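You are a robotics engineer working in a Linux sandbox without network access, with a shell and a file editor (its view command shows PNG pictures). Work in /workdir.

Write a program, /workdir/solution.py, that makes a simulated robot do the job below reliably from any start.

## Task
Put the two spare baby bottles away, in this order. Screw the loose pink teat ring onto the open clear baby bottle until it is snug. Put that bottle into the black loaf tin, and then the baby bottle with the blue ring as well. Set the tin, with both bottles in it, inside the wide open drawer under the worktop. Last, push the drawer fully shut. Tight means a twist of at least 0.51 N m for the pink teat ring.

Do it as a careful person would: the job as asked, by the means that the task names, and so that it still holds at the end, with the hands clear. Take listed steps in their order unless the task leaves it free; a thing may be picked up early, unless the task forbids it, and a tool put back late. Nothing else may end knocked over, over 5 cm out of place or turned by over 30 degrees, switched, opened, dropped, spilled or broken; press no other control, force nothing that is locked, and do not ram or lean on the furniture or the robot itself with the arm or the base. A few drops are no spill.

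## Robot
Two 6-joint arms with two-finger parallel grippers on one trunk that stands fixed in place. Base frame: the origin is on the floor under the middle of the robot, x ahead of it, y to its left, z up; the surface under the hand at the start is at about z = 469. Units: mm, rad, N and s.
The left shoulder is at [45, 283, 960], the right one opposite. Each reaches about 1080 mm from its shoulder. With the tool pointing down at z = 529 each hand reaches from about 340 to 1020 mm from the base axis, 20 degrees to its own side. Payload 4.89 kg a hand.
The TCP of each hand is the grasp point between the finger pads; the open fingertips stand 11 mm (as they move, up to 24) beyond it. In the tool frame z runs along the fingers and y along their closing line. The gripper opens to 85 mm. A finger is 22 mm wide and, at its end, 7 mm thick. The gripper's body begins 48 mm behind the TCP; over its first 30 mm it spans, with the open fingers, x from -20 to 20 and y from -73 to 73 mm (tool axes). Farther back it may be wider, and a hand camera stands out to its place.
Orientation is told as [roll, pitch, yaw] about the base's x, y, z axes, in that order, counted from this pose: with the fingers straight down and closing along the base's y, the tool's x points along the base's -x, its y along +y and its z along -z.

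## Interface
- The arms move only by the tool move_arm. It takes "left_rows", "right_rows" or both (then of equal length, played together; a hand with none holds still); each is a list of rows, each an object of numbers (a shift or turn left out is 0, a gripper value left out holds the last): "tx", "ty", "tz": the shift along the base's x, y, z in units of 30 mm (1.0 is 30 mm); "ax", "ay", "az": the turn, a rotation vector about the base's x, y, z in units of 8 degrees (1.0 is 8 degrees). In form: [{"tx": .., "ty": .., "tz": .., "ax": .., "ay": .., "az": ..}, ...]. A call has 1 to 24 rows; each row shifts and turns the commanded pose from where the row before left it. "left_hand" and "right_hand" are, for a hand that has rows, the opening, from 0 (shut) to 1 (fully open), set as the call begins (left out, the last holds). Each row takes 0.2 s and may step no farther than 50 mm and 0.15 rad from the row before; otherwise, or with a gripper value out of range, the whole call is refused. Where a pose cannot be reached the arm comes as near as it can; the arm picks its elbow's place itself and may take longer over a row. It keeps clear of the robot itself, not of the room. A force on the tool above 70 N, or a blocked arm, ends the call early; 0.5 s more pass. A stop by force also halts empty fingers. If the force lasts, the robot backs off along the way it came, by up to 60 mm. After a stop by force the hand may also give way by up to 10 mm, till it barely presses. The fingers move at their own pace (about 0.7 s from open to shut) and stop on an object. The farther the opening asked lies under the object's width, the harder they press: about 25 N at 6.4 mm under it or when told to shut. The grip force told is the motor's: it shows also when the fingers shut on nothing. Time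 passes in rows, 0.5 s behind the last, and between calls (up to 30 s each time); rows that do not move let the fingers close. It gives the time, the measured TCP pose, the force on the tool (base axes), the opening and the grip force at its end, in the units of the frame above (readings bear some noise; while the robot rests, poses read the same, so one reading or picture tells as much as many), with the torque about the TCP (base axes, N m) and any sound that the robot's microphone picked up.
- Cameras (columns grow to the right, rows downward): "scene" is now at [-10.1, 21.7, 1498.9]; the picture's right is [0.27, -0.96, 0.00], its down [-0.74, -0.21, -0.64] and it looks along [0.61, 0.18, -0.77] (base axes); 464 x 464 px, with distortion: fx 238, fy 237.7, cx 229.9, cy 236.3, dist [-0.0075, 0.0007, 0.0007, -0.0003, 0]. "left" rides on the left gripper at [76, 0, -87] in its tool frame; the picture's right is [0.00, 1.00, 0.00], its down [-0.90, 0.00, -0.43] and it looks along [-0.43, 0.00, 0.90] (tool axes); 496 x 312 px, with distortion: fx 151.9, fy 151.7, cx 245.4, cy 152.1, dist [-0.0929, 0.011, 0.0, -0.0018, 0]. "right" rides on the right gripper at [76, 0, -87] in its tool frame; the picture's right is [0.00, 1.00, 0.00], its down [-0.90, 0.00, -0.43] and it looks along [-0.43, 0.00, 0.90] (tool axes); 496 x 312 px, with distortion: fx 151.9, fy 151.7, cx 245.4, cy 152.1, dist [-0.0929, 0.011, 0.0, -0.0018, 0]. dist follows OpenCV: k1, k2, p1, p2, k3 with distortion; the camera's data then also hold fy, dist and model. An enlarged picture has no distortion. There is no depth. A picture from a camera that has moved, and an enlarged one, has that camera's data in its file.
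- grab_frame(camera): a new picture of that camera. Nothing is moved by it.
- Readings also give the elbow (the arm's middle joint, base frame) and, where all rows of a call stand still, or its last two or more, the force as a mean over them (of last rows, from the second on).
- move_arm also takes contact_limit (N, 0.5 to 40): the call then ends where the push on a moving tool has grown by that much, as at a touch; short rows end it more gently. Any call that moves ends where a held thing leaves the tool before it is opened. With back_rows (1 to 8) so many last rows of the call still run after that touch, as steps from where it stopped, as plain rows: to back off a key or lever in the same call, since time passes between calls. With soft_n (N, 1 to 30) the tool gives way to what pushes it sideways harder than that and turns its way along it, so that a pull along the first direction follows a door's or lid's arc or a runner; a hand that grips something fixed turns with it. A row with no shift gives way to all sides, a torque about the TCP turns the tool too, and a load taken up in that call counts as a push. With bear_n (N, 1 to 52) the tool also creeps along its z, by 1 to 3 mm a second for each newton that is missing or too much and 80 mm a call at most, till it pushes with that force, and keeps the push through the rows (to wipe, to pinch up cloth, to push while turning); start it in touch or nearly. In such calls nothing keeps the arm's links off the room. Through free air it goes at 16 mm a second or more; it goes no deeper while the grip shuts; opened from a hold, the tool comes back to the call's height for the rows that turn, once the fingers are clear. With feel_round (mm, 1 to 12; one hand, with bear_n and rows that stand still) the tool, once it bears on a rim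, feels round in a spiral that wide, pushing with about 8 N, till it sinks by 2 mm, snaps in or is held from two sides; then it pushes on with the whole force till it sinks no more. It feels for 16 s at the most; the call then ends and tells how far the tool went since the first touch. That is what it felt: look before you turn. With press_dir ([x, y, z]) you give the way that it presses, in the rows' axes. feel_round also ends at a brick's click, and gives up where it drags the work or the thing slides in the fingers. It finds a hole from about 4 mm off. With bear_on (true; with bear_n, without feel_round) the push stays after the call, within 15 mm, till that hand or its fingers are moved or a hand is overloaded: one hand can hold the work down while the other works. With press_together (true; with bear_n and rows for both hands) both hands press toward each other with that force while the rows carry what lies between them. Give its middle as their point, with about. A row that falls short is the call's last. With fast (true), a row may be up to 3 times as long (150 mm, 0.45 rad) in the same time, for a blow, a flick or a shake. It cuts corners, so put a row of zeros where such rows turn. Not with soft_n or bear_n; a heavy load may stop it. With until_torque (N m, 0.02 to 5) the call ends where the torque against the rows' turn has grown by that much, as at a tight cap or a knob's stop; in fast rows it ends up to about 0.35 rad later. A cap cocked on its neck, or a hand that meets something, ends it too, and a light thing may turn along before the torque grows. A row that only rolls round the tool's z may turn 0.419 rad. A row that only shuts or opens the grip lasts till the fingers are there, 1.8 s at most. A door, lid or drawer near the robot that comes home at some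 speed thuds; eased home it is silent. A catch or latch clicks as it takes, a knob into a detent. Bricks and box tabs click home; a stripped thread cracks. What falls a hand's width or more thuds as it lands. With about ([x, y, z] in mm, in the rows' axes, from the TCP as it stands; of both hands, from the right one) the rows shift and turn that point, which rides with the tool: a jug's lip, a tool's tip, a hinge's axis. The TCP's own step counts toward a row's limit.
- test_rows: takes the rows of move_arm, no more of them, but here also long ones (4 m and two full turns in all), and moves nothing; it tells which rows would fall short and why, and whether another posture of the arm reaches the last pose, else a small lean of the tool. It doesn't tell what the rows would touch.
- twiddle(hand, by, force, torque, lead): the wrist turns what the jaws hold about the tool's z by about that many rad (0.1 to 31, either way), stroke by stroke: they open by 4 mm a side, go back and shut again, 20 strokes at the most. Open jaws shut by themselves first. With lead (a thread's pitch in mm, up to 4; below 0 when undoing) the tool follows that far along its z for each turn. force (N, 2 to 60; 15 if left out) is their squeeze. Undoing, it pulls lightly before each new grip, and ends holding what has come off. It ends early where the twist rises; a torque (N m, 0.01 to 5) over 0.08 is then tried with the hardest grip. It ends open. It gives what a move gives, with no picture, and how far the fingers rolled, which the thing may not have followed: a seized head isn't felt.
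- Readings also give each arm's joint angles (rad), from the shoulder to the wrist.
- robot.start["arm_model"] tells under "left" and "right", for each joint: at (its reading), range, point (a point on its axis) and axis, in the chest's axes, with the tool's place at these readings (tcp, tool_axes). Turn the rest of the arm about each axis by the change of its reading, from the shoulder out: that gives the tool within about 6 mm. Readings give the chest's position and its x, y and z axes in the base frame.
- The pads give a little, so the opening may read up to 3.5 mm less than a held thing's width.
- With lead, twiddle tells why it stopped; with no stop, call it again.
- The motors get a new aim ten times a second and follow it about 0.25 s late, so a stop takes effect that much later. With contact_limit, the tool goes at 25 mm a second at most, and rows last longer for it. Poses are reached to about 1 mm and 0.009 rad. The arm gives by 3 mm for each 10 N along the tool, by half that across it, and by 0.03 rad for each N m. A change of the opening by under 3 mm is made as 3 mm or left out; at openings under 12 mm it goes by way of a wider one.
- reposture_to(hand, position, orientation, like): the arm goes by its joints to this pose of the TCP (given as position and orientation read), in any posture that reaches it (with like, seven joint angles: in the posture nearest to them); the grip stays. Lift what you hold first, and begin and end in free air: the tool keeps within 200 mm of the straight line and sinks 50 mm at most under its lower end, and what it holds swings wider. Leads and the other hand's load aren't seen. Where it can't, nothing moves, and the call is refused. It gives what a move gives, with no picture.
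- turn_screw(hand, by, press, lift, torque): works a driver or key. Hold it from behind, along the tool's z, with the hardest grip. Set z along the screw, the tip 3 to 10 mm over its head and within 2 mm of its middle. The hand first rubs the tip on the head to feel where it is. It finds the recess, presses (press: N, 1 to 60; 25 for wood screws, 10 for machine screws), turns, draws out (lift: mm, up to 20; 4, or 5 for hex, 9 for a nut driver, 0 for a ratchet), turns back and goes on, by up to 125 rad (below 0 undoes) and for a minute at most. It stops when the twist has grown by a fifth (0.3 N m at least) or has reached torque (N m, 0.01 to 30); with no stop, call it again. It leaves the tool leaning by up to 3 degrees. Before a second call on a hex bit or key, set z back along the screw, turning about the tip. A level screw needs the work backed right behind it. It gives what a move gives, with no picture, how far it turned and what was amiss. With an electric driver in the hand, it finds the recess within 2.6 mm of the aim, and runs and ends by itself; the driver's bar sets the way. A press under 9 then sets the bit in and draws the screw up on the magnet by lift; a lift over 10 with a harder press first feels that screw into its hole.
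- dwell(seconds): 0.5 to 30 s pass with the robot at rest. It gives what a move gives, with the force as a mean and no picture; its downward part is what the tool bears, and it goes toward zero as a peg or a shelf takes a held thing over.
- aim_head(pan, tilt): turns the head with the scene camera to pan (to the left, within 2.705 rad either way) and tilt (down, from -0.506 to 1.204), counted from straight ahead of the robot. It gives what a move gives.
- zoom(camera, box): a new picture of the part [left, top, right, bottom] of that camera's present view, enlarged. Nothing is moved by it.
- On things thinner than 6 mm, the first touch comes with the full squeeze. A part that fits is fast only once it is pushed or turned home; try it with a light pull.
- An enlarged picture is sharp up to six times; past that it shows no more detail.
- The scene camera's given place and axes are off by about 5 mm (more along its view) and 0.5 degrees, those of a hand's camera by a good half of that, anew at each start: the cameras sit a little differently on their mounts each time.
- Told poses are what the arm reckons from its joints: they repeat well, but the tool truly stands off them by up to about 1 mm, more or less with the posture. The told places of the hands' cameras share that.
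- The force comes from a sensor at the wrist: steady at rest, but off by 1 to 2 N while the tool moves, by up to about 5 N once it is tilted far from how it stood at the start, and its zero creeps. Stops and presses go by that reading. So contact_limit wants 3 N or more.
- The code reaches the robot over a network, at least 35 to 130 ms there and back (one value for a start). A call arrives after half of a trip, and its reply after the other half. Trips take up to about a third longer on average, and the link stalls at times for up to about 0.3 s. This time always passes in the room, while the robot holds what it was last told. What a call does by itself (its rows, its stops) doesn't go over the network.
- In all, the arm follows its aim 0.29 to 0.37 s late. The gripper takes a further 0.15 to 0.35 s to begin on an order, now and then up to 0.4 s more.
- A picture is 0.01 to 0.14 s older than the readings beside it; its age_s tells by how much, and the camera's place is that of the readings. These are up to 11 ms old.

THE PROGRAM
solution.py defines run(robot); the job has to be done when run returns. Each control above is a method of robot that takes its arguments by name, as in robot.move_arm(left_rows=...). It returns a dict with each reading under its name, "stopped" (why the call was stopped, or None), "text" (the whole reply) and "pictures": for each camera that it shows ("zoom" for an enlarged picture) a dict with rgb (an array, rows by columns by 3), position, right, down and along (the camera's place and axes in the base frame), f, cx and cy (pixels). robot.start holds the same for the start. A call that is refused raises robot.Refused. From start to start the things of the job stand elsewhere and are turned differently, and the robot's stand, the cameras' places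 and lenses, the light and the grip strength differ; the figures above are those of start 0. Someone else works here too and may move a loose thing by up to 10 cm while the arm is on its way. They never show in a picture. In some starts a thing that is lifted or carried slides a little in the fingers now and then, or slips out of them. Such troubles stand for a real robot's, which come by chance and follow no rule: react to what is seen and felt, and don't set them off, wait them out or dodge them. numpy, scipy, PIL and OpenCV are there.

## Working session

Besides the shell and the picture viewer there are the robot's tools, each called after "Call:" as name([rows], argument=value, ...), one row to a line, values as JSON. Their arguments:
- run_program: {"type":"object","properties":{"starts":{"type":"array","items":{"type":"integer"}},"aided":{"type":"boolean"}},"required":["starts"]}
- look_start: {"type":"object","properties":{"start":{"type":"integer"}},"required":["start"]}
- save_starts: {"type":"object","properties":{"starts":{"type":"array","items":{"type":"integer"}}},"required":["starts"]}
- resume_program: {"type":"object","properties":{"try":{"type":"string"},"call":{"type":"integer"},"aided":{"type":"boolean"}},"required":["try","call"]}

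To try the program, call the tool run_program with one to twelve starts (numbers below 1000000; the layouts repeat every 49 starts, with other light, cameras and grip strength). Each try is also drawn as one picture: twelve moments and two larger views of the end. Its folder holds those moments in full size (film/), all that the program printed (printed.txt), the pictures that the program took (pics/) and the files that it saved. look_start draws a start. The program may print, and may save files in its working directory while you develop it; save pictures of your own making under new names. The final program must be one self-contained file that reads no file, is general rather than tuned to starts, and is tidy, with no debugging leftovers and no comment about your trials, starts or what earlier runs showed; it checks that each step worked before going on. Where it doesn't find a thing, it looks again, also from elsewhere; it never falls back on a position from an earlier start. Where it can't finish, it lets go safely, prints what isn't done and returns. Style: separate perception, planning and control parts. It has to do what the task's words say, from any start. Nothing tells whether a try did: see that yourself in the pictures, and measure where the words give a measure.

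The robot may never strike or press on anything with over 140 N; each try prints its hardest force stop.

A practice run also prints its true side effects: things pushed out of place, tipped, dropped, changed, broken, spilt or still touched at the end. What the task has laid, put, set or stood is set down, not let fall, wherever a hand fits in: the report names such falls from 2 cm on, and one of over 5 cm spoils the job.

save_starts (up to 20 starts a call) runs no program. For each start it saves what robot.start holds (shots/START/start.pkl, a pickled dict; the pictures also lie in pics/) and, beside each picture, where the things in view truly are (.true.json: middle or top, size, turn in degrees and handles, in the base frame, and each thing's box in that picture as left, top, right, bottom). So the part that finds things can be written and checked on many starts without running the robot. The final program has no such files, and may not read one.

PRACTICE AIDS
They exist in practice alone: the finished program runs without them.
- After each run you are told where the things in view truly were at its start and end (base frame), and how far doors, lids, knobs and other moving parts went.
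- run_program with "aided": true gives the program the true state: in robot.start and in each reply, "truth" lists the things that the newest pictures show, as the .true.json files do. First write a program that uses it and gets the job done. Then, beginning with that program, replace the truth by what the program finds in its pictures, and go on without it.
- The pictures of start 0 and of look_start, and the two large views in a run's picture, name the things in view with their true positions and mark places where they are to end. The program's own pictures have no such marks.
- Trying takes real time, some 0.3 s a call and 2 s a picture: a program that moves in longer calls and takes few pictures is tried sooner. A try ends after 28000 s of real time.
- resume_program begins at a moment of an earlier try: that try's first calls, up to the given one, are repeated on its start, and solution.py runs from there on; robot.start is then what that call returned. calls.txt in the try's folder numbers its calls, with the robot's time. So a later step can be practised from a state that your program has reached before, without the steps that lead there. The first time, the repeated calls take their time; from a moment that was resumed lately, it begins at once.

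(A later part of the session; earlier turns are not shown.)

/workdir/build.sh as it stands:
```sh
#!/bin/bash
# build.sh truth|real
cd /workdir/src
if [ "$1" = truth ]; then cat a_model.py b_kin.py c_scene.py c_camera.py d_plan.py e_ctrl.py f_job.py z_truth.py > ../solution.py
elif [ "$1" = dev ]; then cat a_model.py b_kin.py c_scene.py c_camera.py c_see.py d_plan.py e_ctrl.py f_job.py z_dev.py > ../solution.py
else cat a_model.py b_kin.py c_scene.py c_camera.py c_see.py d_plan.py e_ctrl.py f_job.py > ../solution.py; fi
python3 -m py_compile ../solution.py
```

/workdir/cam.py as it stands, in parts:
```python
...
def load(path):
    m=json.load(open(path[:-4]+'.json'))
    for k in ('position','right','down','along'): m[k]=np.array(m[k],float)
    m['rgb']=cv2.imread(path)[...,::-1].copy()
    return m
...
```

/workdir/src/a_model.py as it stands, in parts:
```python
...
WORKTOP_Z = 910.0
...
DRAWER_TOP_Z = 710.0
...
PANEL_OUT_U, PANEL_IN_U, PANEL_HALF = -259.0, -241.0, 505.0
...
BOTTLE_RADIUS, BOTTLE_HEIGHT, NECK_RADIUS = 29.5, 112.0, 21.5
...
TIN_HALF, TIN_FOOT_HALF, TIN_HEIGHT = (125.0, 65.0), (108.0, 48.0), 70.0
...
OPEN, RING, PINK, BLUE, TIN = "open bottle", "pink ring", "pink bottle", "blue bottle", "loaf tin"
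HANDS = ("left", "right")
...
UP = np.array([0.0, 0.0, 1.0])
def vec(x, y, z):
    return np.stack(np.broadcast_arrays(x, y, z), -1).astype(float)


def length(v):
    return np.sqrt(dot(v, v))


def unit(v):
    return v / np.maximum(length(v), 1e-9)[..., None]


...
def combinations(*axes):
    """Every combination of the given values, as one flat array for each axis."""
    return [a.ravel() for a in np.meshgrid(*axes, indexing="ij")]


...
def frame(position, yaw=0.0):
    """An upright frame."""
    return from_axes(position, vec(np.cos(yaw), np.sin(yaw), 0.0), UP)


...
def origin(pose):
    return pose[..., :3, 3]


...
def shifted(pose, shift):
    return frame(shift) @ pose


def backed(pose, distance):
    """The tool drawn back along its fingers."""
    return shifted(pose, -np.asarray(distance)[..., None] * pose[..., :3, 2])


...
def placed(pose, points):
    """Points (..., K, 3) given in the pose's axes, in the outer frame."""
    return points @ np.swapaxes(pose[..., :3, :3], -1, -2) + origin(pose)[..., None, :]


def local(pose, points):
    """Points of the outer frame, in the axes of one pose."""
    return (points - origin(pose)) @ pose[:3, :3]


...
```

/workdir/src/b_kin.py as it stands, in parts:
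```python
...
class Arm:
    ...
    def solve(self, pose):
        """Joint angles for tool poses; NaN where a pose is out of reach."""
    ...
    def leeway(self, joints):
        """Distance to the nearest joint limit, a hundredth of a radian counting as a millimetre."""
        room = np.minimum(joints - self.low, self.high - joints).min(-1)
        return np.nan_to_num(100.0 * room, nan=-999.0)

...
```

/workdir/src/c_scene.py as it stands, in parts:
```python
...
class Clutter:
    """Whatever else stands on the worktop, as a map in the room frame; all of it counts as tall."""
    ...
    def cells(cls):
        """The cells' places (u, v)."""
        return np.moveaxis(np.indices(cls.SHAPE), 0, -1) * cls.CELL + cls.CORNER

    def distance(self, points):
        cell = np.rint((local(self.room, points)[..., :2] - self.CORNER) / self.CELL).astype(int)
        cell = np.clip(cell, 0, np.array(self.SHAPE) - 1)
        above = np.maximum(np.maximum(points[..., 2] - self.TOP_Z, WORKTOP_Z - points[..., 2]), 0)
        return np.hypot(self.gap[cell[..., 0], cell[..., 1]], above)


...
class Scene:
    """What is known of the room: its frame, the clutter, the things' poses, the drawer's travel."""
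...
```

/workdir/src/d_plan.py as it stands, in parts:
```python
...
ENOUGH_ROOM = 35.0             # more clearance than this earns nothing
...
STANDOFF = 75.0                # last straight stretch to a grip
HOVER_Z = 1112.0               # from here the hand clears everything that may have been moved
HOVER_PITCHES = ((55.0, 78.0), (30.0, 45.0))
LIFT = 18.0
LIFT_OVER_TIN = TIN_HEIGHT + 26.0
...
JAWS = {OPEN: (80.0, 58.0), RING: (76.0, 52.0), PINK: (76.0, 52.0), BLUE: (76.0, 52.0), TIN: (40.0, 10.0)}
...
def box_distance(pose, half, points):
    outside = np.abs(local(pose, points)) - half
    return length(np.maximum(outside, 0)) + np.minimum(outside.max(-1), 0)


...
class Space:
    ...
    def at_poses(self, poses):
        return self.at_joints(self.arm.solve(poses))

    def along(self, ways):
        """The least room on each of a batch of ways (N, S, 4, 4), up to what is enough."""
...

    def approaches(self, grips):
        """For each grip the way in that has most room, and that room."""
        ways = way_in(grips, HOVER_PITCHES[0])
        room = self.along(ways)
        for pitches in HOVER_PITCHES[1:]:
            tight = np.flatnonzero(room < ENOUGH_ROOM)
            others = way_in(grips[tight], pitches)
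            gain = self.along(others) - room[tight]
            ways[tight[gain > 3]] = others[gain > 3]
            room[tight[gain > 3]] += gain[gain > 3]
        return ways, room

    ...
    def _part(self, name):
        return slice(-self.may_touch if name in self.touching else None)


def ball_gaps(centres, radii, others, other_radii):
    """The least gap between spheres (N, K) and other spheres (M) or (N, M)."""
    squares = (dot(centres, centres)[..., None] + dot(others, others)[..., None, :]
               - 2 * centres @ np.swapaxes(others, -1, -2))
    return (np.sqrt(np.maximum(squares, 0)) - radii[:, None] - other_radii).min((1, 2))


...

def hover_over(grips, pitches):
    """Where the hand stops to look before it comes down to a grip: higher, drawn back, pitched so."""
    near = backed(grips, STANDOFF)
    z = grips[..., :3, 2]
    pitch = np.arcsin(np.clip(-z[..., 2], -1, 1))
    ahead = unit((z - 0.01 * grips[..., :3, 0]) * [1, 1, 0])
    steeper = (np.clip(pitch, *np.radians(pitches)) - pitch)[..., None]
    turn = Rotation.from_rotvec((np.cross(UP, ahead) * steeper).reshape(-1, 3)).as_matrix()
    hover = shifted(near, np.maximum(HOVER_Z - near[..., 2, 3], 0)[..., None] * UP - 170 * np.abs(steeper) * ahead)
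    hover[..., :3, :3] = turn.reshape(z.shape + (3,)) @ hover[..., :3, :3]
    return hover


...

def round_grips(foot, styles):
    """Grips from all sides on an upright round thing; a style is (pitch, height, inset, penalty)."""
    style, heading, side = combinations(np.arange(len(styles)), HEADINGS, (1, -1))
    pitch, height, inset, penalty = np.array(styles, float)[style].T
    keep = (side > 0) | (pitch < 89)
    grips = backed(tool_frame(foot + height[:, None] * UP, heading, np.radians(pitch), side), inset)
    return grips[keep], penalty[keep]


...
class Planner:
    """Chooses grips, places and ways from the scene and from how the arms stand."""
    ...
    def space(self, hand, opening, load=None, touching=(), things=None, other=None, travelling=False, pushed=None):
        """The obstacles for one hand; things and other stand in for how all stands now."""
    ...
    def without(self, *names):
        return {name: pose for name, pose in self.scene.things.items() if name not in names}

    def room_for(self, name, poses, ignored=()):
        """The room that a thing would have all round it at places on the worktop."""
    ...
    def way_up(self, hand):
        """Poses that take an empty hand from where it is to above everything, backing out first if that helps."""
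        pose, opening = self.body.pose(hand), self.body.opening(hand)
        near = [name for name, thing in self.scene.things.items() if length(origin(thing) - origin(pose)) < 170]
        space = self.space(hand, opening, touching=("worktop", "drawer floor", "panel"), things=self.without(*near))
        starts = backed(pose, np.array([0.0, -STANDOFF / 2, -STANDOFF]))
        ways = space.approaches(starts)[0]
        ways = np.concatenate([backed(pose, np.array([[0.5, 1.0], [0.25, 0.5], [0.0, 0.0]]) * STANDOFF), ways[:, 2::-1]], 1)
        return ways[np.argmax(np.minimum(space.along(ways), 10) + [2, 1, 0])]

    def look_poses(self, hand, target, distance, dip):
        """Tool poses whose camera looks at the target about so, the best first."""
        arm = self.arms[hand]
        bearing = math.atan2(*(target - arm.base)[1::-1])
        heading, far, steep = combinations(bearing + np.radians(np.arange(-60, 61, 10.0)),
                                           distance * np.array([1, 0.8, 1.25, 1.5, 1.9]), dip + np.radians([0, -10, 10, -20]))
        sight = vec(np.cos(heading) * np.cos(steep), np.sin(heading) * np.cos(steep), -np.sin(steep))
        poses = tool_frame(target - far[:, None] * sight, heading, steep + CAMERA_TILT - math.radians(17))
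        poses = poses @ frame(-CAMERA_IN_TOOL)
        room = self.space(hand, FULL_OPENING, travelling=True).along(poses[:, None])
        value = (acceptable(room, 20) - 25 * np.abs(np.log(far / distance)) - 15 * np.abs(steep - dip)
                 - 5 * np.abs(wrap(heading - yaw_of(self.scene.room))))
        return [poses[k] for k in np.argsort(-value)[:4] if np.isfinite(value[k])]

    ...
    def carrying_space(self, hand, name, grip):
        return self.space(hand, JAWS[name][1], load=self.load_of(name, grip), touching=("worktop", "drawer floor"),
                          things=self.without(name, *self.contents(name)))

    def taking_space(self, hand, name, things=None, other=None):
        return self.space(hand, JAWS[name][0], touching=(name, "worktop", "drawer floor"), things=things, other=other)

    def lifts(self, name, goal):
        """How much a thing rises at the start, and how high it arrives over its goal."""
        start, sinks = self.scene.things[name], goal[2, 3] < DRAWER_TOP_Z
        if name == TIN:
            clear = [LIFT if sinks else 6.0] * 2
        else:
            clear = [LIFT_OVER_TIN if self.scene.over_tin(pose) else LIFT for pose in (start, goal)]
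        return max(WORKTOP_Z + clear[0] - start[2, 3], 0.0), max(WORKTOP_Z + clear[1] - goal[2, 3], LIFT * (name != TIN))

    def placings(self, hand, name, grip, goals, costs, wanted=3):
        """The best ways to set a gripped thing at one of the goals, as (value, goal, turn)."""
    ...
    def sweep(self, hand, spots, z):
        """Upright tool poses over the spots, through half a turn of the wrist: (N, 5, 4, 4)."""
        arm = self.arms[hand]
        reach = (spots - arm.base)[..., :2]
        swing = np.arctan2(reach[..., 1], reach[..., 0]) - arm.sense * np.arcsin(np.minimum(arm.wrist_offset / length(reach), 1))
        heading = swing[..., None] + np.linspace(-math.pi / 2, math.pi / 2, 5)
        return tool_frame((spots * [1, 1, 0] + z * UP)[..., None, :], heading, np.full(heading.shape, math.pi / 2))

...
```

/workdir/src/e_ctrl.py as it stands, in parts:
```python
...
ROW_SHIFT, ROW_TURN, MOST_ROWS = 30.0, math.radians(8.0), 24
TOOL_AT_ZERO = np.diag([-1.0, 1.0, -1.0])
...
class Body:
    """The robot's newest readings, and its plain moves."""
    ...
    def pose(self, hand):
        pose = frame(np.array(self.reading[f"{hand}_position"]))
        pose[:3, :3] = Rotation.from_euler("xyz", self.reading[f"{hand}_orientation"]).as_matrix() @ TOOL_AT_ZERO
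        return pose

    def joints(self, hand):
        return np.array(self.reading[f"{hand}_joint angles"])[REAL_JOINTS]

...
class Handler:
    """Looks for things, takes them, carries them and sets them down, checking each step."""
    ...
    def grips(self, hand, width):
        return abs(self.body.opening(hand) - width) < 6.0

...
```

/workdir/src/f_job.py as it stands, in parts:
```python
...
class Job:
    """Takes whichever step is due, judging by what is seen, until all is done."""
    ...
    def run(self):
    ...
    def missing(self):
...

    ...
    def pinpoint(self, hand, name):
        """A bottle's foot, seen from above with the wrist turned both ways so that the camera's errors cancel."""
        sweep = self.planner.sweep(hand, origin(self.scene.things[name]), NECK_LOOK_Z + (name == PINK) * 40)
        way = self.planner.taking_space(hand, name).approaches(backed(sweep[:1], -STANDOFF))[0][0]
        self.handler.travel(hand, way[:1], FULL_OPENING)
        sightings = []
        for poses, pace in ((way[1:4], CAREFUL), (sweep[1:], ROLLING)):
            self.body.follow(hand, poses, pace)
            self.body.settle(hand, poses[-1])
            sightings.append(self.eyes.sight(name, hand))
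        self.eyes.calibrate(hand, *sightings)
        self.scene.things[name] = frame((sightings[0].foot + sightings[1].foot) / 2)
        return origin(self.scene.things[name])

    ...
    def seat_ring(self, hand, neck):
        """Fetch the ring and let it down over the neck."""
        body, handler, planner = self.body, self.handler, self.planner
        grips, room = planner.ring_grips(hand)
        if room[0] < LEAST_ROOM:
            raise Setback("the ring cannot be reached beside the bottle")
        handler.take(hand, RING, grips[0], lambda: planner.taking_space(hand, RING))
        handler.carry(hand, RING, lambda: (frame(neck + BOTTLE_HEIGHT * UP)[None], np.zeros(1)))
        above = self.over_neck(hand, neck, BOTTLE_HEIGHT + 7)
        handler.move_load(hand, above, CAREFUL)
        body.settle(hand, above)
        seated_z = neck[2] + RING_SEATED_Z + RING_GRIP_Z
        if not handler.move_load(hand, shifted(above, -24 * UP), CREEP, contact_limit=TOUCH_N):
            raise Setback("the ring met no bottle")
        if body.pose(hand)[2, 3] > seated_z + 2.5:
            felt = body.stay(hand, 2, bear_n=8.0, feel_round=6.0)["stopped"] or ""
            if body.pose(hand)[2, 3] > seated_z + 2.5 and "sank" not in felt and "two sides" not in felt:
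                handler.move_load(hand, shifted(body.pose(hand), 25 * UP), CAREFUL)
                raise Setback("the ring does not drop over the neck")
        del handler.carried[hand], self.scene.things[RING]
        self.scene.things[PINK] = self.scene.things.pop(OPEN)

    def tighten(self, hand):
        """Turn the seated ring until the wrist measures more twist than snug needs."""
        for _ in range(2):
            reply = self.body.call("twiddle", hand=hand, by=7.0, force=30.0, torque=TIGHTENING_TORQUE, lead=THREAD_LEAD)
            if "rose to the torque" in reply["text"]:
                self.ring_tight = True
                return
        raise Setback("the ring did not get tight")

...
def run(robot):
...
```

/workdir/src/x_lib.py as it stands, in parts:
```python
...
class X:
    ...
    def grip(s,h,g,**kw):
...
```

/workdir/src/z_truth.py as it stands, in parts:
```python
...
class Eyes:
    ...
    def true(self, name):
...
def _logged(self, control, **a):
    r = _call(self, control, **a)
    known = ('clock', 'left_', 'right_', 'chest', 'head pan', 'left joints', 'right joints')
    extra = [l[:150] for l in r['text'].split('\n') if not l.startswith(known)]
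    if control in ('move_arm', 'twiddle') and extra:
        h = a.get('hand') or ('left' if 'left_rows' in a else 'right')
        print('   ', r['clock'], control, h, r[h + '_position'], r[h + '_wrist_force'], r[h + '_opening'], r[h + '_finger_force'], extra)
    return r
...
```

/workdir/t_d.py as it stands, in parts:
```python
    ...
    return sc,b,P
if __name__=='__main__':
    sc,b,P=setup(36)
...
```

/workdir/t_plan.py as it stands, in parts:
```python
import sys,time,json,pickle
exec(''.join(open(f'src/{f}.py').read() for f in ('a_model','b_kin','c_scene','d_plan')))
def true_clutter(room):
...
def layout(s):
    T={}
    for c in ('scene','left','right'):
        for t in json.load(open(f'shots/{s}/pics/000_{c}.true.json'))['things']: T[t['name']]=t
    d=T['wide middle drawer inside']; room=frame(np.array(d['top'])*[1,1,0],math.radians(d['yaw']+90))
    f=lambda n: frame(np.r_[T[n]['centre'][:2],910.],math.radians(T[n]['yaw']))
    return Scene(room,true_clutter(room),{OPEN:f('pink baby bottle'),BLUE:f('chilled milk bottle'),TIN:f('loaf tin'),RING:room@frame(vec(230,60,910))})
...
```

Call:
run_program(starts=[0], aided=true)

```text
start 0: the program ran to its end; ended at 305 s after 152 calls; force stops 0; side effects: none; picture: runs/014_start0/film.png
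truly, at the start (base frame, mm): pink baby bottle middle [1039.0, 49.0, 966.0], turned -137.0 degrees; chilled milk bottle middle [969.0, -267.0, 966.0], turned -155.0 degrees; loaf tin middle [797.0, -118.0, 945.0], turned 87.0 degrees; wide middle drawer inside top [590.0, 180.0, 469.0], turned -90.0 degrees; wide middle drawer middle [523.0, 180.0, 519.0], slid to 420.0 (shut 0.0, open 420.0); pink teat ring middle [820.0, 240.0, 935.0], turned -90.0 degrees
truly, at the end (base frame, mm): pink baby bottle middle [821.0, 132.0, 966.0], turned -133.0 degrees; loaf tin top [797.0, -118.0, 914.0], turned 87.0 degrees; chilled milk bottle middle [969.0, -267.0, 966.0], turned -155.0 degrees; loaf tin middle [797.0, -118.0, 945.0], turned 87.0 degrees; wide middle drawer inside top [590.0, 180.0, 469.0], turned -90.0 degrees; wide middle drawer middle [523.0, 180.0, 519.0], slid to 420.0 (shut 0.0, open 420.0)
truly, parts that move: wide middle drawer slides from 0 (shut) to 420 (open) mm: 420 at the start, 420 to 420 on the way, 420 at the end; wide top drawer slides from 0 (shut) to 420 (open) mm: 0 at the start, 0 to 0 on the way, 0 at the end
23.5 take left open bottle p35
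    grip 58.9 25.1
    51.2 move_arm left [816.7, 130.7, 977.5] [-3.9, 1.3, 1.7] 58.9 24.5 ["stopped in row 10 (left hand): the force on the tool changed by as much as was asked; the commanded pose now lies on the row's line, as far along as t"]
62.5 take right open bottle p25
    grip 57.2 24.9
96.5 take left pink ring p90
    grip 51.6 24.5
Setback: there is no way to carry the pink ring
143.4 take right open bottle p25
    grip 56.7 24.8
175.8 take left pink ring p90
    178.4 move_arm left [819.9, 131.4, 1136.8] [0.5, -0.1, -0.5] 85.3 0.0 ['left hand out of reach, approached as far as the arm can: row 9 (row 9: joint 3 at its end (1 is at the shoulder); short by 5.0 mm and 0.0 rad)']
    179.3 move_arm left [819.2, 130.0, 1137.6] [0.6, -0.2, -0.1] 85.3 0.0 ['left hand out of reach, approached as far as the arm can: row 1 (row 1: joint 3 at its end (1 is at the shoulder); short by 8.0 mm and 0.0 rad)']
Setback: the left hand did not get where it was sent
196.5 take right open bottle p25
    grip 56.7 25.0
230.4 take left pink ring p90
    234.2 move_arm left [819.6, 131.2, 1140.4] [0.3, 0.0, -0.5] 85.3 0.1 ['left hand out of reach, approached as far as the arm can: row 1 (row 1: joint 3 at its end (1 is at the shoulder); short by 11.0 mm and 0.017 rad)']
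Setback: the left hand did not get where it was sent
251.3 take right open bottle p25
    grip 56.7 24.8
284.0 take left pink ring p90
    287.9 move_arm left [820.0, 132.3, 1140.5] [0.4, 0.2, -0.5] 85.3 0.0 ['left hand out of reach, approached as far as the arm can: row 1 (row 1: joint 3 at its end (1 is at the shoulder); short by 11.0 mm and 0.017 rad)']
Setback: the left hand did not get where it was sent
Not done: screw the pink ring on; put the pink bottle into the tin; put the blue bottle into the tin; set the tin in the drawer; push the drawer shut
```

```bash
cd /workdir && python3 - <<'EOF'
s=open('src/d_plan.py').read()
a=s.index("def hover_over"); b=s.index("def round_grips")
s=s[:a]+'''def pitched(poses, heading, angle):
    """The poses turned about their own level axes so that what points along heading dips by the angle."""
    result = poses.copy()
    result[:, :3, :3] = Rotation.from_rotvec(np.cross(UP, heading) * angle[:, None]).as_matrix() @ poses[:, :3, :3]
    return result


def way_in(grips, base, style):
    """Poses (N, 6, 4, 4) down to each grip from a hover, where the hand stops to look."""
    least_pitch, lean, pull = math.radians(style[0]), math.radians(style[1]), style[2]
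    near = backed(grips, STANDOFF)
    pitch = np.arcsin(np.clip(-grips[:, 2, 2], -1, 1))
    ahead, outward = unit(grips[:, :3, 2] * [1, 1, 0]), unit((origin(grips) - base) * [1, 1, 0])
    steeper = np.maximum(least_pitch - pitch, 0)
    hover = pitched(pitched(near, ahead, steeper), outward, -np.clip(pitch - math.radians(40.0), 0, lean))
    rise = np.maximum(HOVER_Z - near[:, 2, 3], 0)[:, None] * UP - 170 * steeper[:, None] * ahead - pull * outward
    way = np.stack([shifted(hover, rise), shifted(hover, rise * 0.6), shifted(near, rise * 0.15), near,
                    backed(grips, STANDOFF / 2), grips], 1)
    low = grips[:, 2, 3] < DRAWER_TOP_Z
    way[low, :3] = shifted(near[low, None], np.array([1.0, 0.45, 0.2])[:, None] * (rise[low] * UP)[:, None])
    return way


'''+s[b:]
s=s.replace("HOVER_PITCHES = ((55.0, 78.0), (30.0, 45.0))\n","HOVER_STYLES = ((55, 0, 0), (55, 14, 40), (0, 0, 25), (0, 28, 70))     # least pitch, lean, pull toward the base\n")
s=s.replace("ways = way_in(grips, HOVER_PITCHES[0])","ways = way_in(grips, self.arm.base, HOVER_STYLES[0])")
s=s.replace("""        for pitches in HOVER_PITCHES[1:]:
            tight = np.flatnonzero(room < ENOUGH_ROOM)
            others = way_in(grips[tight], pitches)
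""","""        at_grip = np.minimum(self.at_poses(grips), ENOUGH_ROOM)
        for style in HOVER_STYLES[1:]:
            tight = np.flatnonzero((room < at_grip - 3) & (at_grip > -50))
            if len(tight) == 0:
                break
            others = way_in(grips[tight], self.arm.base, style)
""")
open('src/d_plan.py','w').write(s)
EOF
cat > fake.py <<'EOF'
"""Kinematic stand-in for the robot, for testing the job logic. fake.py JIT starts..."""
import sys,time,json,pickle,io,contextlib
exec(''.join(open(f'src/{f}.py').read() for f in ('a_model','b_kin','c_scene','c_camera','d_plan','e_ctrl','f_job')))
def true_clutter(room):
    c=Clutter.cells(); u,v=c[...,0],c[...,1]
    return Clutter(room,((u>365)&(v>5)&(v<275))|((u>285)&(v>325))|((u>455)&(v<-850)))
def layout(s):
    T={}
    for c in ('scene','left','right'):
        for t in json.load(open(f'shots/{s}/pics/000_{c}.true.json'))['things']: T[t['name']]=t
    d=T['wide middle drawer inside']; room=frame(np.array(d['top'])*[1,1,0],math.radians(d['yaw']+90))
    f=lambda n,k=0: frame(np.r_[T[n]['centre'][:2],910.],k*math.radians(T[n]['yaw']))
    return room,{OPEN:f('pink baby bottle'),BLUE:f('chilled milk bottle'),TIN:f('loaf tin',1),RING:frame(origin(room@frame(vec(230,60,910))))}
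class Robot:
    class Refused(Exception): pass
    def __init__(s,n,jit):
        s.start=pickle.load(open(f'shots/{n}/start.pkl','rb')); s.r=dict(s.start); s.room,s.T=layout(n); s.b=Body(s)
        s.P={h:s.b.pose(h) for h in HANDS}; s.op={h:85. for h in HANDS}; s.held={}; s.t=0; s.calls=0; s.log=[]; s.pushed=0
        s.rng=np.random.default_rng(jit*100+n); s.victim=[OPEN,RING,BLUE,TIN][s.rng.integers(4)] if jit else None
    def reply(s,stopped=None,text=''):
        for h in HANDS:
            q=s.b.arms[h].solve(s.P[h])
            s.r.update({h+'_position':origin(s.P[h]).copy(),h+'_orientation':Rotation.from_matrix(s.P[h][:3,:3]@TOOL_AT_ZERO).as_euler('xyz'),h+'_joint angles':np.insert(q,2,0),h+'_opening':s.op[h],h+'_finger_force':25. if h in s.held else 0})
        s.calls+=1; s.t+=.6; s.r.update(stopped=stopped,text=text,clock=round(s.t)); return dict(s.r)
    def over(s,p): return (np.abs(local(s.T[TIN],origin(p))[:2])<TIN_HALF).all()
    def floor(s,n):
        p=s.T[n]
        if n==RING and length((origin(p)-origin(s.T[OPEN]))[:2])<5: return 1014
        if n!=TIN and s.over(p): return s.T[TIN][2,3]+4
        return 910 if local(s.room,origin(p))[0]>146 else 469
    def jaws(s,h,g):
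        if g>0: s.op[h]=85*g; s.held.pop(h,None); return
        s.op[h]=0
        for n,p in s.T.items():
            l=local(p,origin(s.P[h]))
            if (n==TIN and abs(l[2]-64)<12 and (np.abs(l[:2])<np.array(TIN_HALF)+5).all()) or (n!=TIN and length(l[:2])<14 and 0<l[2]<(40 if n==RING else 130)):
                s.op[h]=58. if n!=TIN and n!=RING and l[2]<90 else JAWS[n][1]; s.held[h]=n
    def move_arm(s,**a):
        h='left' if 'left_rows' in a else 'right'; rows=a[h+'_rows']; assert len(rows)<=24
        if h+'_hand' in a: s.jaws(h,a[h+'_hand'])
        for r in rows:
            d=30*np.array([r.get(k,0) for k in('tx','ty','tz')]); w=ROW_TURN*np.array([r.get(k,0) for k in('ax','ay','az')])
            assert length(d)<=50 and (length(w)<=.15 or (length(w)<=.419 and abs(unit(w)@s.P[h][:3,2])>.999)),(d,w)
            P=shifted(s.P[h],d); P[:3,:3]=Rotation.from_rotvec(w).as_matrix()@P[:3,:3]; s.t+=.2
            q=s.b.arms[h].solve(P)
            if np.isnan(q).any(): s.log.append('!UNREACH'); return s.reply()
            M=P@np.linalg.inv(s.P[h]); s.P[h]=P
            if h in s.held:
                n=s.held[h]
                for k in [n]+[k for k in (PINK,BLUE) if n==TIN and k in s.T and s.over(s.T[k])]: s.T[k]=M@s.T[k]
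                if 'contact_limit' in a and s.T[n][2,3]<=s.floor(n): return s.reply('as much as was asked')
            elif s.op[h]==0 and P[2,3]<760:
                tip=local(s.room,placed(P,vec(*combinations((-11,11),(-7,7)),24)))[:,0].max(); s.pushed=max(s.pushed,tip-PANEL_OUT_U)
                if s.pushed>=420 and 'contact_limit' in a: return s.reply('as much as was asked')
            if s.victim in s.T and s.victim not in s.held.values() and length(origin(P)-origin(s.T[s.victim]))<300 and s.t>20: s.disturb()
        return s.reply()
    def disturb(s):
        n=s.victim; s.victim=None; P=Planner(Scene(s.room,true_clutter(s.room),s.T),s.b)
        for _ in range(100):
            a=s.rng.uniform(0,6.3); c=shifted(s.T[n],vec(np.cos(a),np.sin(a),0)*s.rng.uniform(60,100))
            if P.room_for(n,c[None])[0]>28 and min(length(origin(c)-a.base) for a in s.b.arms.values())<1060: s.T[n]=c; s.log.append('J:'+n); return
    def twiddle(s,hand,**a):
        s.T[PINK]=s.T.pop(OPEN); del s.T[RING]; s.held.pop(hand); s.held={h:PINK for h in s.held}; s.op[hand]=85.; s.t+=60
        return s.reply(text='rose to the torque')
@dataclass
class Sighting:
    foot: np.ndarray
class Eyes:
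    def __init__(s,body): s.w=body.robot; s.scene=Scene(s.w.room,true_clutter(s.w.room))
    def update(s,n): s.scene.things[n]=s.w.T[n].copy()
    def survey(s,handler,missing):
        s.watch()
        for n in missing(): s.update(n)
    def watch(s,besides=()):
        for n in list(s.scene.things):
            if n not in besides and n in s.w.T: s.update(n)
    def inspect(s,n,h): s.update(n)
    def sight(s,n,h): return Sighting(origin(s.w.T[n]).copy())
    def calibrate(s,*a): pass
_take=Handler.take
def take(self,hand,name,grip,space_now,*a):
    self.body.robot.log.append(f"{name.split()[0][0]}{name.split()[1][0]}:{hand[0]}p{math.degrees(math.asin(min(1,-grip[2,2]))):.0f}r{space_now().approaches(grip[None])[1][0]:.0f}"); _take(self,hand,name,grip,space_now,*a)
Handler.take=take
def sim(n,jit=0):
    R=Robot(n,jit); o=io.StringIO(); J=Job(R)
    with contextlib.redirect_stdout(o): J.run()
    return R,J,' '.join(R.log)+' | '+' / '.join(l for l in o.getvalue().split('\n') if l.startswith(('Set','Not','Done','The')))
if __name__=='__main__':
    for n in map(int,sys.argv[2:]):
        t=time.time(); R,J,o=sim(n,int(sys.argv[1])); print(n,f'{time.time()-t:.0f}s T{R.t:.0f} c{R.calls}',o,flush=True)
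EOF
python3 fake.py 0 0 7
```

```text
0 8s T295 c137 ob:lp35r28 ob:rp25r35 pr:lp90r35 ob:rp25r35 pr:lp90r35 ob:rp25r35 pr:lp90r35 ob:rp25r35 pr:lp90r35 | Setback: there is no way to carry the pink ring / Setback: there is no way to carry the pink ring / Setback: there is no way to carry the pink ring / Setback: there is no way to carry the pink ring / Not done: screw the pink ring on; put the pink bottle into the tin; put the blue bottle into the tin; set the tin in the drawer; push the drawer shut
7 12s T254 c118 ob:rp25r35 pr:lp90r30 ob:rp25r35 pr:lp90r30 ob:rp25r35 pr:lp90r30 ob:rp25r35 pr:lp90r30 | Setback: there is no way to carry the pink ring / Setback: there is no way to carry the pink ring / Setback: there is no way to carry the pink ring / Setback: there is no way to carry the pink ring / Not done: screw the pink ring on; put the pink bottle into the tin; put the blue bottle into the tin; set the tin in the drawer; push the drawer shut
```

```bash
cd /workdir && python3 - <<'EOF'
s=open('src/d_plan.py').read()
s=s.replace("return max(WORKTOP_Z + clear[0] - start[2, 3], 0.0), max(WORKTOP_Z + clear[1] - goal[2, 3], LIFT * (name != TIN))",
"return [max(WORKTOP_Z + height - pose[2, 3], 0.0) for height, pose in zip(clear, (start, goal))]")
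open('src/d_plan.py','w').write(s)
s=open('src/f_job.py').read()
s=s.replace("(frame(neck + BOTTLE_HEIGHT * UP)[None], np.zeros(1))","(frame(neck + (BOTTLE_HEIGHT + LIFT) * UP)[None], np.zeros(1))")
open('src/f_job.py','w').write(s)
EOF
(python3 fake.py 0 0 2 4 6 8 10 22 > /tmp/p0.txt 2>&1 &) ; python3 fake.py 0 1 3 5 7 17 21 45 > /tmp/p1.txt 2>&1; sleep 10; cat /tmp/p0.txt /tmp/p1.txt | sort -n | cut -c1-400
```

```text
0 8s T295 c137 ob:lp35r28 ob:rp25r35 pr:lp90r35 ob:rp25r35 pr:lp90r35 ob:rp25r35 pr:lp90r35 ob:rp25r35 pr:lp90r35 | Setback: there is no way to carry the pink ring / Setback: there is no way to carry the pink ring / Setback: there is no way to carry the pink ring / Setback: there is no way to carry the pink ring / Not done: screw the pink ring on; put the pink bottle into the tin; put the blue bot
1 33s T351 c124 ob:lp35r35 ob:rp25r35 pr:lp90r35 pb:rp60r35 bb:rp30r29 lt:rp68r26 | Done.
2 25s T278 c133 ob:lp35r35 ob:rp25r34 pr:lp90r35 ob:rp25r34 pr:lp90r35 ob:rp25r34 pr:lp90r35 ob:rp25r34 pr:lp90r35 | Setback: there is no way to carry the pink ring / Setback: there is no way to carry the pink ring / Setback: there is no way to carry the pink ring / Setback: there is no way to carry the pink ring / Not done: screw the pink ring on; put the pink bottle into the tin; put the blue bo
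3 17s T346 c121 ob:rp25r35 pr:lp90r35 lt:rp68r35 pb:rp45r35 bb:rp60r35 lt:rp68r26 | Done.
4 14s T343 c122 ob:rp25r35 pr:lp90r35 lt:rp61r35 pb:rp45r35 bb:rp60r35 lt:rp68r26 | Done.
5 21s T305 c112 ob:rp45r35 ob:lp25r35 pr:rp90r35 pb:rp45r35 bb:rp75r35 lt:rp68r22 | Done.
6 34s T275 c133 ob:rp35r35 ob:rp25r35 pr:lp90r35 ob:rp25r35 pr:lp90r35 ob:rp25r35 pr:lp90r35 ob:rp25r35 pr:lp90r35 | Setback: there is no way to carry the pink ring / Setback: there is no way to carry the pink ring / Setback: there is no way to carry the pink ring / Setback: there is no way to carry the pink ring / Not done: screw the pink ring on; put the pink bottle into the tin; put the blue bo
7 12s T342 c120 ob:rp25r35 pr:lp90r30 lt:rp47r35 pb:lp45r35 bb:rp45r35 lt:rp68r26 | Done.
8 17s T275 c133 ob:lp35r35 ob:rp25r35 pr:lp90r35 ob:rp25r35 pr:lp90r35 ob:rp25r35 pr:lp90r35 ob:rp25r35 pr:lp90r35 | Setback: there is no way to carry the pink ring / Setback: there is no way to carry the pink ring / Setback: there is no way to carry the pink ring / Setback: there is no way to carry the pink ring / Not done: screw the pink ring on; put the pink bottle into the tin; put the blue bo
10 9s T136 c61 ob:lp35r35 ob:rp25r35 ob:rp25r35 ob:rp25r35 ob:rp25r35 | Setback: the left arm has no clear way / Setback: the left arm has no clear way / Setback: the left arm has no clear way / Setback: the left arm has no clear way / Not done: screw the pink ring on; put the pink bottle into the tin; put the blue bottle into the tin; set the tin in the drawer; push the drawer shut
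17 37s T333 c127 ob:rp55r25 ob:lp25r35 pr:rp90r35 lt:rp68r34 pb:rp45r35 bb:rp60r35 lt:rp68r26 | Done.
21 19s T284 c133 ob:lp35r14 ob:rp25r35 pr:lp90r35 ob:rp25r35 pr:lp90r35 ob:rp25r35 pr:lp90r35 ob:rp25r35 pr:lp90r35 | Setback: there is no way to carry the pink ring / Setback: there is no way to carry the pink ring / Setback: there is no way to carry the pink ring / Setback: there is no way to carry the pink ring / Not done: screw the pink ring on; put the pink bottle into the tin; put the blue b
22 12s T268 c133 ob:rp35r35 ob:rp25r35 pr:lp90r35 ob:rp25r35 pr:lp90r35 ob:rp25r35 pr:lp90r35 ob:rp25r35 pr:lp90r35 | Setback: there is no way to carry the pink ring / Setback: there is no way to carry the pink ring / Setback: there is no way to carry the pink ring / Setback: there is no way to carry the pink ring / Not done: screw the pink ring on; put the pink bottle into the tin; put the blue b
45 13s T352 c125 ob:lp35r35 ob:rp25r23 pr:lp90r16 pb:rp30r15 bb:rp60r35 lt:rp68r26 | Done.
```

```bash
cd /workdir && cat > t_why.py <<'EOF'
from fake import *
import fake
def why(space,pose):
    j=space.arm.solve(pose)
    if space.arm.leeway(j)<=0: return 'unreach %.0f'%space.arm.leeway(j)
    pose,links,lr=space.arm.links(j[None])
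    carried=placed(pose,space.carried[:,:3]); c=np.concatenate([links,carried],1); r=np.r_[lr,space.carried[:,3]]
    o={'lee':(float(space.arm.leeway(j)),-1)}
    g=(space.clutter.distance(c)-r)[0]; o['clutter']=(g.min(),g.argmin())
    for name,block,half in space.boxes:
        p=space._part(name); g=(box_distance(block,half,c[:,p])-r[p])[0]; o[name]=(g.min(),g.argmin())
    for name,balls in space.balls:
        p=space._part(name); o[name]=(ball_gaps(c[:,p],r[p],balls[:,:3],balls[:,3])[0],-1)
    o['self']=(ball_gaps(carried,space.carried[:,3],links[:,:17],lr[:17])[0],-1)
    return ' '.join(f'{k}:{v[0]:.0f}#{v[1]}' for k,v in sorted(o.items(),key=lambda kv:kv[1][0])[:2])
if __name__=='__main__':
    fake.MOST_SETBACKS=1
    c0=Planner.carry
    def carry(self,hand,name,grip,goals,costs):
        r=c0(self,hand,name,grip,goals,costs)
        if r is None and name==RING:
            sp=self.carrying_space(hand,name,grip); t=goals[0]@np.linalg.inv(self.scene.things[name])@grip
            print('placings',[(round(v),round(t,2)) for v,e,t in self.placings(hand,name,grip,goals,costs)],why(sp,grip),'|',why(sp,t),self.taking_space(hand,name,self.without(name)).approaches(t[None])[1],file=sys.stderr)
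        return r
    Planner.carry=carry
    f0=Planner.free_way
    def fw(self,hand,goal,load=None):
        r=f0(self,hand,goal,load)
        if r is None:
            sp=self.space(hand,85,travelling=True); print('noway',why(sp,self.body.pose(hand)),'|',why(sp,goal),origin(goal),file=sys.stderr)
        return r
    Planner.free_way=fw
    for n in map(int,sys.argv[2:]): print(sim(n,int(sys.argv[1]))[2])
EOF
python3 t_why.py 0 0 10 2>&1 | cut -c1-250
```

```text
placings [] cupboards:21#44 open bottle:38#-1 | open bottle:8#-1 other arm:20#-1 [-999.]
noway stand:100#0 self:118#-1 | unreach -10 [ 851.  180. 1112.]
ob:lp35r28 ob:rp25r35 pr:lp90r35 | Setback: there is no way to carry the pink ring / Not done: screw the pink ring on; put the pink bottle into the tin; put the blue bottle into the tin; set the tin in the drawer; push the drawer shut
ob:lp35r35 ob:rp25r35 | Setback: the left arm has no clear way / Not done: screw the pink ring on; put the pink bottle into the tin; put the blue bottle into the tin; set the tin in the drawer; push the drawer shut
```

```bash
cd /workdir && python3 - <<'EOF'
s=open('src/d_plan.py').read()
s=s.replace("def way_in(grips, base, style):","def way_in(grips, standoff, base, style):")
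s=s.replace("""    near = backed(grips, STANDOFF)
    pitch = np.arcsin(np.clip(-grips[:, 2, 2], -1, 1))
""","""    pitch = np.arcsin(np.clip(-grips[:, 2, 2], -1, 1))
    standoff = np.clip((HOVER_Z - 20 - grips[:, 2, 3]) / np.maximum(np.sin(pitch), 0.1), 0, standoff)
    near = backed(grips, standoff)
""")
s=s.replace("backed(grips, STANDOFF / 2), grips], 1)","backed(grips, standoff / 2), grips], 1)")
s=s.replace("def approaches(self, grips):","def approaches(self, grips, standoff=STANDOFF):")
s=s.replace("way_in(grips, self.arm.base,","way_in(grips, standoff, self.arm.base,").replace("way_in(grips[tight], self.arm.base,","way_in(grips[tight], standoff, self.arm.base,")
a=s.index("        starts = backed(pose, np.array([0.0, -STANDOFF / 2"); b=s.index("    def look_poses")
s=s[:a]+'''        options = [space.approaches(pose[None], standoff)[0][0, 4::-1] for standoff in (STANDOFF, STANDOFF / 2, 0.0)]
        return options[np.argmax(np.minimum(space.along(np.array(options)), 10) + [2, 1, 0])]

'''+s[b:]
open('src/d_plan.py','w').write(s)
s=open('src/f_job.py').read()
s=s.replace("approaches(backed(sweep[:1], -STANDOFF))","approaches(sweep[:1], standoff=0.0)")
open('src/f_job.py','w').write(s)
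EOF
cat > fakeall.sh <<'EOF'
#!/bin/bash
# fakeall.sh JIT starts...
J=$1; shift; A=(); B=(); i=0
for s in "$@"; do if (( i++ % 2 )); then B+=($s); else A+=($s); fi; done
export OMP_NUM_THREADS=1 OPENBLAS_NUM_THREADS=1
python3 fake.py $J ${A[@]} > /tmp/p0.txt 2>&1 & python3 fake.py $J ${B[@]} > /tmp/p1.txt 2>&1; wait
cat /tmp/p0.txt /tmp/p1.txt | sort -n | cut -c1-300
EOF
chmod +x fakeall.sh; ./fakeall.sh 0 0 2 6 8 10 21 22 45
```

```text
0 13s T342 c121 ob:lp35r28 ob:rp25r35 pr:lp90r35 pb:lp75r35 bb:rp60r35 lt:lp68r26 | Done.
2 25s T375 c137 ob:lp35r35 ob:rp25r34 pr:lp90r35 lt:rp61r35 pb:rp45r35 bb:rp60r35 lt:rp68r26 | Done.
6 32s T367 c134 ob:rp35r35 ob:rp25r35 pr:lp90r35 lt:rp61r35 pb:lp30r35 bb:rp60r35 lt:lp68r26 | Done.
8 20s T336 c120 ob:lp35r35 ob:rp25r35 pr:lp90r35 pb:rp60r35 bb:rp60r35 lt:lp68r26 | Done.
10 18s T376 c135 ob:lp35r35 ob:rp25r35 pr:lp90r35 lt:rp61r35 pb:rp45r35 bb:rp60r35 lt:rp68r26 | Done.
21 18s T370 c133 ob:lp35r14 ob:rp25r35 pr:lp90r35 lt:rp68r35 pb:rp45r35 bb:rp60r35 lt:rp68r26 | Done.
22 16s T340 c126 ob:rp35r35 ob:rp25r35 pr:lp90r35 lt:lp47r6 pb:lp45r35 bb:rp30r35 lt:lp68r26 | Done.
45 14s T351 c125 ob:lp35r35 ob:rp25r23 pr:lp90r16 pb:rp30r15 bb:rp60r35 lt:rp68r26 | Done.
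```

```bash
cd /workdir && ./build.sh truth && rm -rf runs/013_start0/p*.pkl
```

```text
(no output)
```

Call:
run_program(starts=[0,7], aided=true)

```text
start 0: the program ran to its end; ended at 390 s after 168 calls; force stops 0; side effects: none; picture: runs/015_start0/film.png
truly, at the start (base frame, mm): pink baby bottle middle [1039.0, 49.0, 966.0], turned -137.0 degrees; chilled milk bottle middle [969.0, -267.0, 966.0], turned -155.0 degrees; loaf tin middle [797.0, -118.0, 945.0], turned 87.0 degrees; wide middle drawer inside top [590.0, 180.0, 469.0], turned -90.0 degrees; wide middle drawer middle [523.0, 180.0, 519.0], slid to 420.0 (shut 0.0, open 420.0); pink teat ring middle [820.0, 240.0, 935.0], turned -90.0 degrees
truly, at the end (base frame, mm): pink baby bottle middle [895.0, 140.0, 529.0], turned -60.0 degrees; chilled milk bottle middle [1015.0, 106.0, 529.0], turned -76.0 degrees; loaf tin middle [955.0, 122.0, 504.0], turned 165.0 degrees; wide middle drawer middle [943.0, 180.0, 519.0], slid to -0.0 (shut 0.0, open 420.0)
truly, parts that move: wide middle drawer slides from 0 (shut) to 420 (open) mm: 420 at the start, -0 to 420 on the way, -0 at the end; wide top drawer slides from 0 (shut) to 420 (open) mm: 0 at the start, 0 to 0 on the way, 0 at the end
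23.3 take left open bottle p35
    grip 59.1 25.0
    51.2 move_arm left [817.3, 131.4, 977.6] [-4.5, 1.8, 2.1] 59.1 24.7 ["stopped in row 10 (left hand): the force on the tool changed by as much as was asked; the commanded pose now lies on the row's line, as far along as t"]
62.5 take right open bottle p25
    grip 57.2 24.7
96.2 take left pink ring p90
    grip 51.6 24.8
    130.4 move_arm left [821.4, 131.3, 1037.1] [0.5, -0.1, 1.3] 51.6 24.9 ["stopped in row 15 (left hand): the force on the tool changed by as much as was asked; the commanded pose now lies on the row's line, as far along as t"]
    166.6 twiddle left [821.6, 129.5, 1034.4] [0.0, -0.3, -0.3] 64.5 0.0 ['fingers rolled: 4.381', 'strokes: 4', 'stopped: the twist at the wrist rose to the torque asked for']
189.9 take left pink bottle p75
    grip 52.1 24.7
    223.1 move_arm left [797.6, -55.5, 1032.7] [-1.1, 0.1, 1.1] 52.1 24.9 ["stopped in row 11 (left hand): the force on the tool changed by as much as was asked; the commanded pose now lies on the row's line, as far along as t"]
234.8 take right blue bottle p60
    grip 50.8 24.9
    266.7 move_arm right [789.4, -180.2, 1031.6] [-0.8, -1.5, 0.4] 50.8 24.2 ["stopped in row 10 (right hand): the force on the tool changed by as much as was asked; the commanded pose now lies on the row's line, as far along as "]
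277.2 take left loaf tin p68
    grip 10.0 25.4
    311.2 move_arm left [519.8, 63.3, 538.9] [-0.1, -0.2, -2.2] 10.5 25.1 ["stopped in row 6 (left hand): the force on the tool changed by as much as was asked; the commanded pose now lies on the row's line, as far along as th"]
PUSH -15.6
PUSH -16.6
    376.7 move_arm right [725.2, 180.0, 674.1] [-1.7, -2.1, -1.2] 0.0 19.6 ['heard: click', "stopped in row 12 (right hand): the force on the tool changed by as much as was asked; the commanded pose now lies on the row's line, as far along as "]
HOME True 420.08204564021594 ow: [367.0, -136.0, 1038.1]
right joints allow a turn about the tool's z of: [2.443, -3.491]
chest position: [-0.1, -0.2, 960.1]
chest axes: [[1.0, 0.0, 0.0], [0.0, 1.0, 0.0], [0.0, 0.0, 1.0]]
head pan, tilt: [-0.098, 0.546]
heard: click
stopped in row 12 (right hand): the force on the tool changed by as much as was asked; the commanded pose now lies on the row's line, as far along as the tool got
Done.

start 7: the program ran to its end; ended at 391 s after 167 calls; force stops 0; side effects: none; picture: runs/015_start7/film.png
truly, at the start (base frame, mm): pink baby bottle middle [812.0, 196.0, 966.0], turned 172.0 degrees; chilled milk bottle middle [812.0, -38.0, 966.0], turned 55.0 degrees; loaf tin middle [1033.0, -33.0, 945.0], turned 107.0 degrees; wide middle drawer inside top [590.0, 230.0, 469.0], turned -90.0 degrees; wide middle drawer middle [523.0, 230.0, 519.0], slid to 420.0 (shut 0.0, open 420.0); blue teat ring middle [812.0, -38.0, 1037.0], turned 55.0 degrees; pink teat ring middle [820.0, 290.0, 935.0], turned -90.0 degrees
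truly, at the end (base frame, mm): pink baby bottle middle [896.0, 213.0, 529.0], turned -103.0 degrees; chilled milk bottle middle [1016.0, 244.0, 529.0], turned 142.0 degrees; loaf tin middle [955.0, 229.0, 504.0], turned -165.0 degrees; wide middle drawer middle [943.0, 230.0, 519.0], slid to -0.0 (shut 0.0, open 420.0)
truly, parts that move: wide middle drawer slides from 0 (shut) to 420 (open) mm: 420 at the start, -0 to 420 on the way, -0 at the end; wide top drawer slides from 0 (shut) to 420 (open) mm: 0 at the start, 0 to 0 on the way, 0 at the end
24.0 take right open bottle p25
    grip 58.0 42.4
59.1 take left pink ring p90
    grip 51.2 41.9
    90.3 move_arm left [811.6, 196.3, 1036.8] [-1.2, 0.1, 1.4] 51.2 42.4 ["stopped in row 14 (left hand): the force on the tool changed by as much as was asked; the commanded pose now lies on the row's line, as far along as t"]
    119.3 twiddle left [811.6, 196.2, 1035.0] [0.0, 0.6, 0.4] 64.4 0.0 ['fingers rolled: 3.735', 'strokes: 4', 'stopped: the twist at the wrist rose to the torque asked for']
143.0 take right loaf tin p47
    grip 10.4 42.7
    167.5 move_arm right [1001.2, -173.8, 973.1] [-0.6, 1.0, -2.8] 10.4 42.9 ["stopped in row 10 (right hand): the force on the tool changed by as much as was asked; the commanded pose now lies on the row's line, as far along as "]
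179.4 take left pink bottle p45
    grip 52.1 42.4
    212.0 move_arm left [971.8, 7.3, 1029.6] [-1.3, 1.7, 1.7] 52.1 42.4 ["stopped in row 9 (left hand): the force on the tool changed by as much as was asked; the commanded pose now lies on the row's line, as far along as th"]
224.4 take right blue bottle p45
    grip 52.1 42.8
    258.1 move_arm right [1008.1, -113.8, 1030.0] [-0.4, 1.8, 0.4] 52.1 42.2 ["stopped in row 11 (right hand): the force on the tool changed by as much as was asked; the commanded pose now lies on the row's line, as far along as "]
270.0 take right loaf tin p68
    grip 10.1 42.6
    306.1 move_arm right [550.1, 173.6, 531.3] [0.0, 0.2, -3.4] 10.1 42.6 ["stopped in row 11 (right hand): the force on the tool changed by as much as was asked; the commanded pose now lies on the row's line, as far along as "]
PUSH -14.8
PUSH -15.3
    376.5 move_arm right [724.7, 229.9, 673.6] [-2.0, 0.4, -0.2] 0.0 33.1 ['heard: click', "stopped in row 11 (right hand): the force on the tool changed by as much as was asked; the commanded pose now lies on the row's line, as far along as "]
HOME True 419.58204564021594 ow: [355.9, -118.0, 1003.0]
right joints allow a turn about the tool's z of: [2.443, -3.491]
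chest position: [-0.0, -0.1, 960.0]
chest axes: [[1.0, 0.0, 0.0], [0.0, 1.0, 0.0], [0.0, 0.0, 1.0]]
head pan, tilt: [-0.051, 0.539]
heard: click
stopped in row 11 (right hand): the force on the tool changed by as much as was asked; the commanded pose now lies on the row's line, as far along as the tool got
Done.
```

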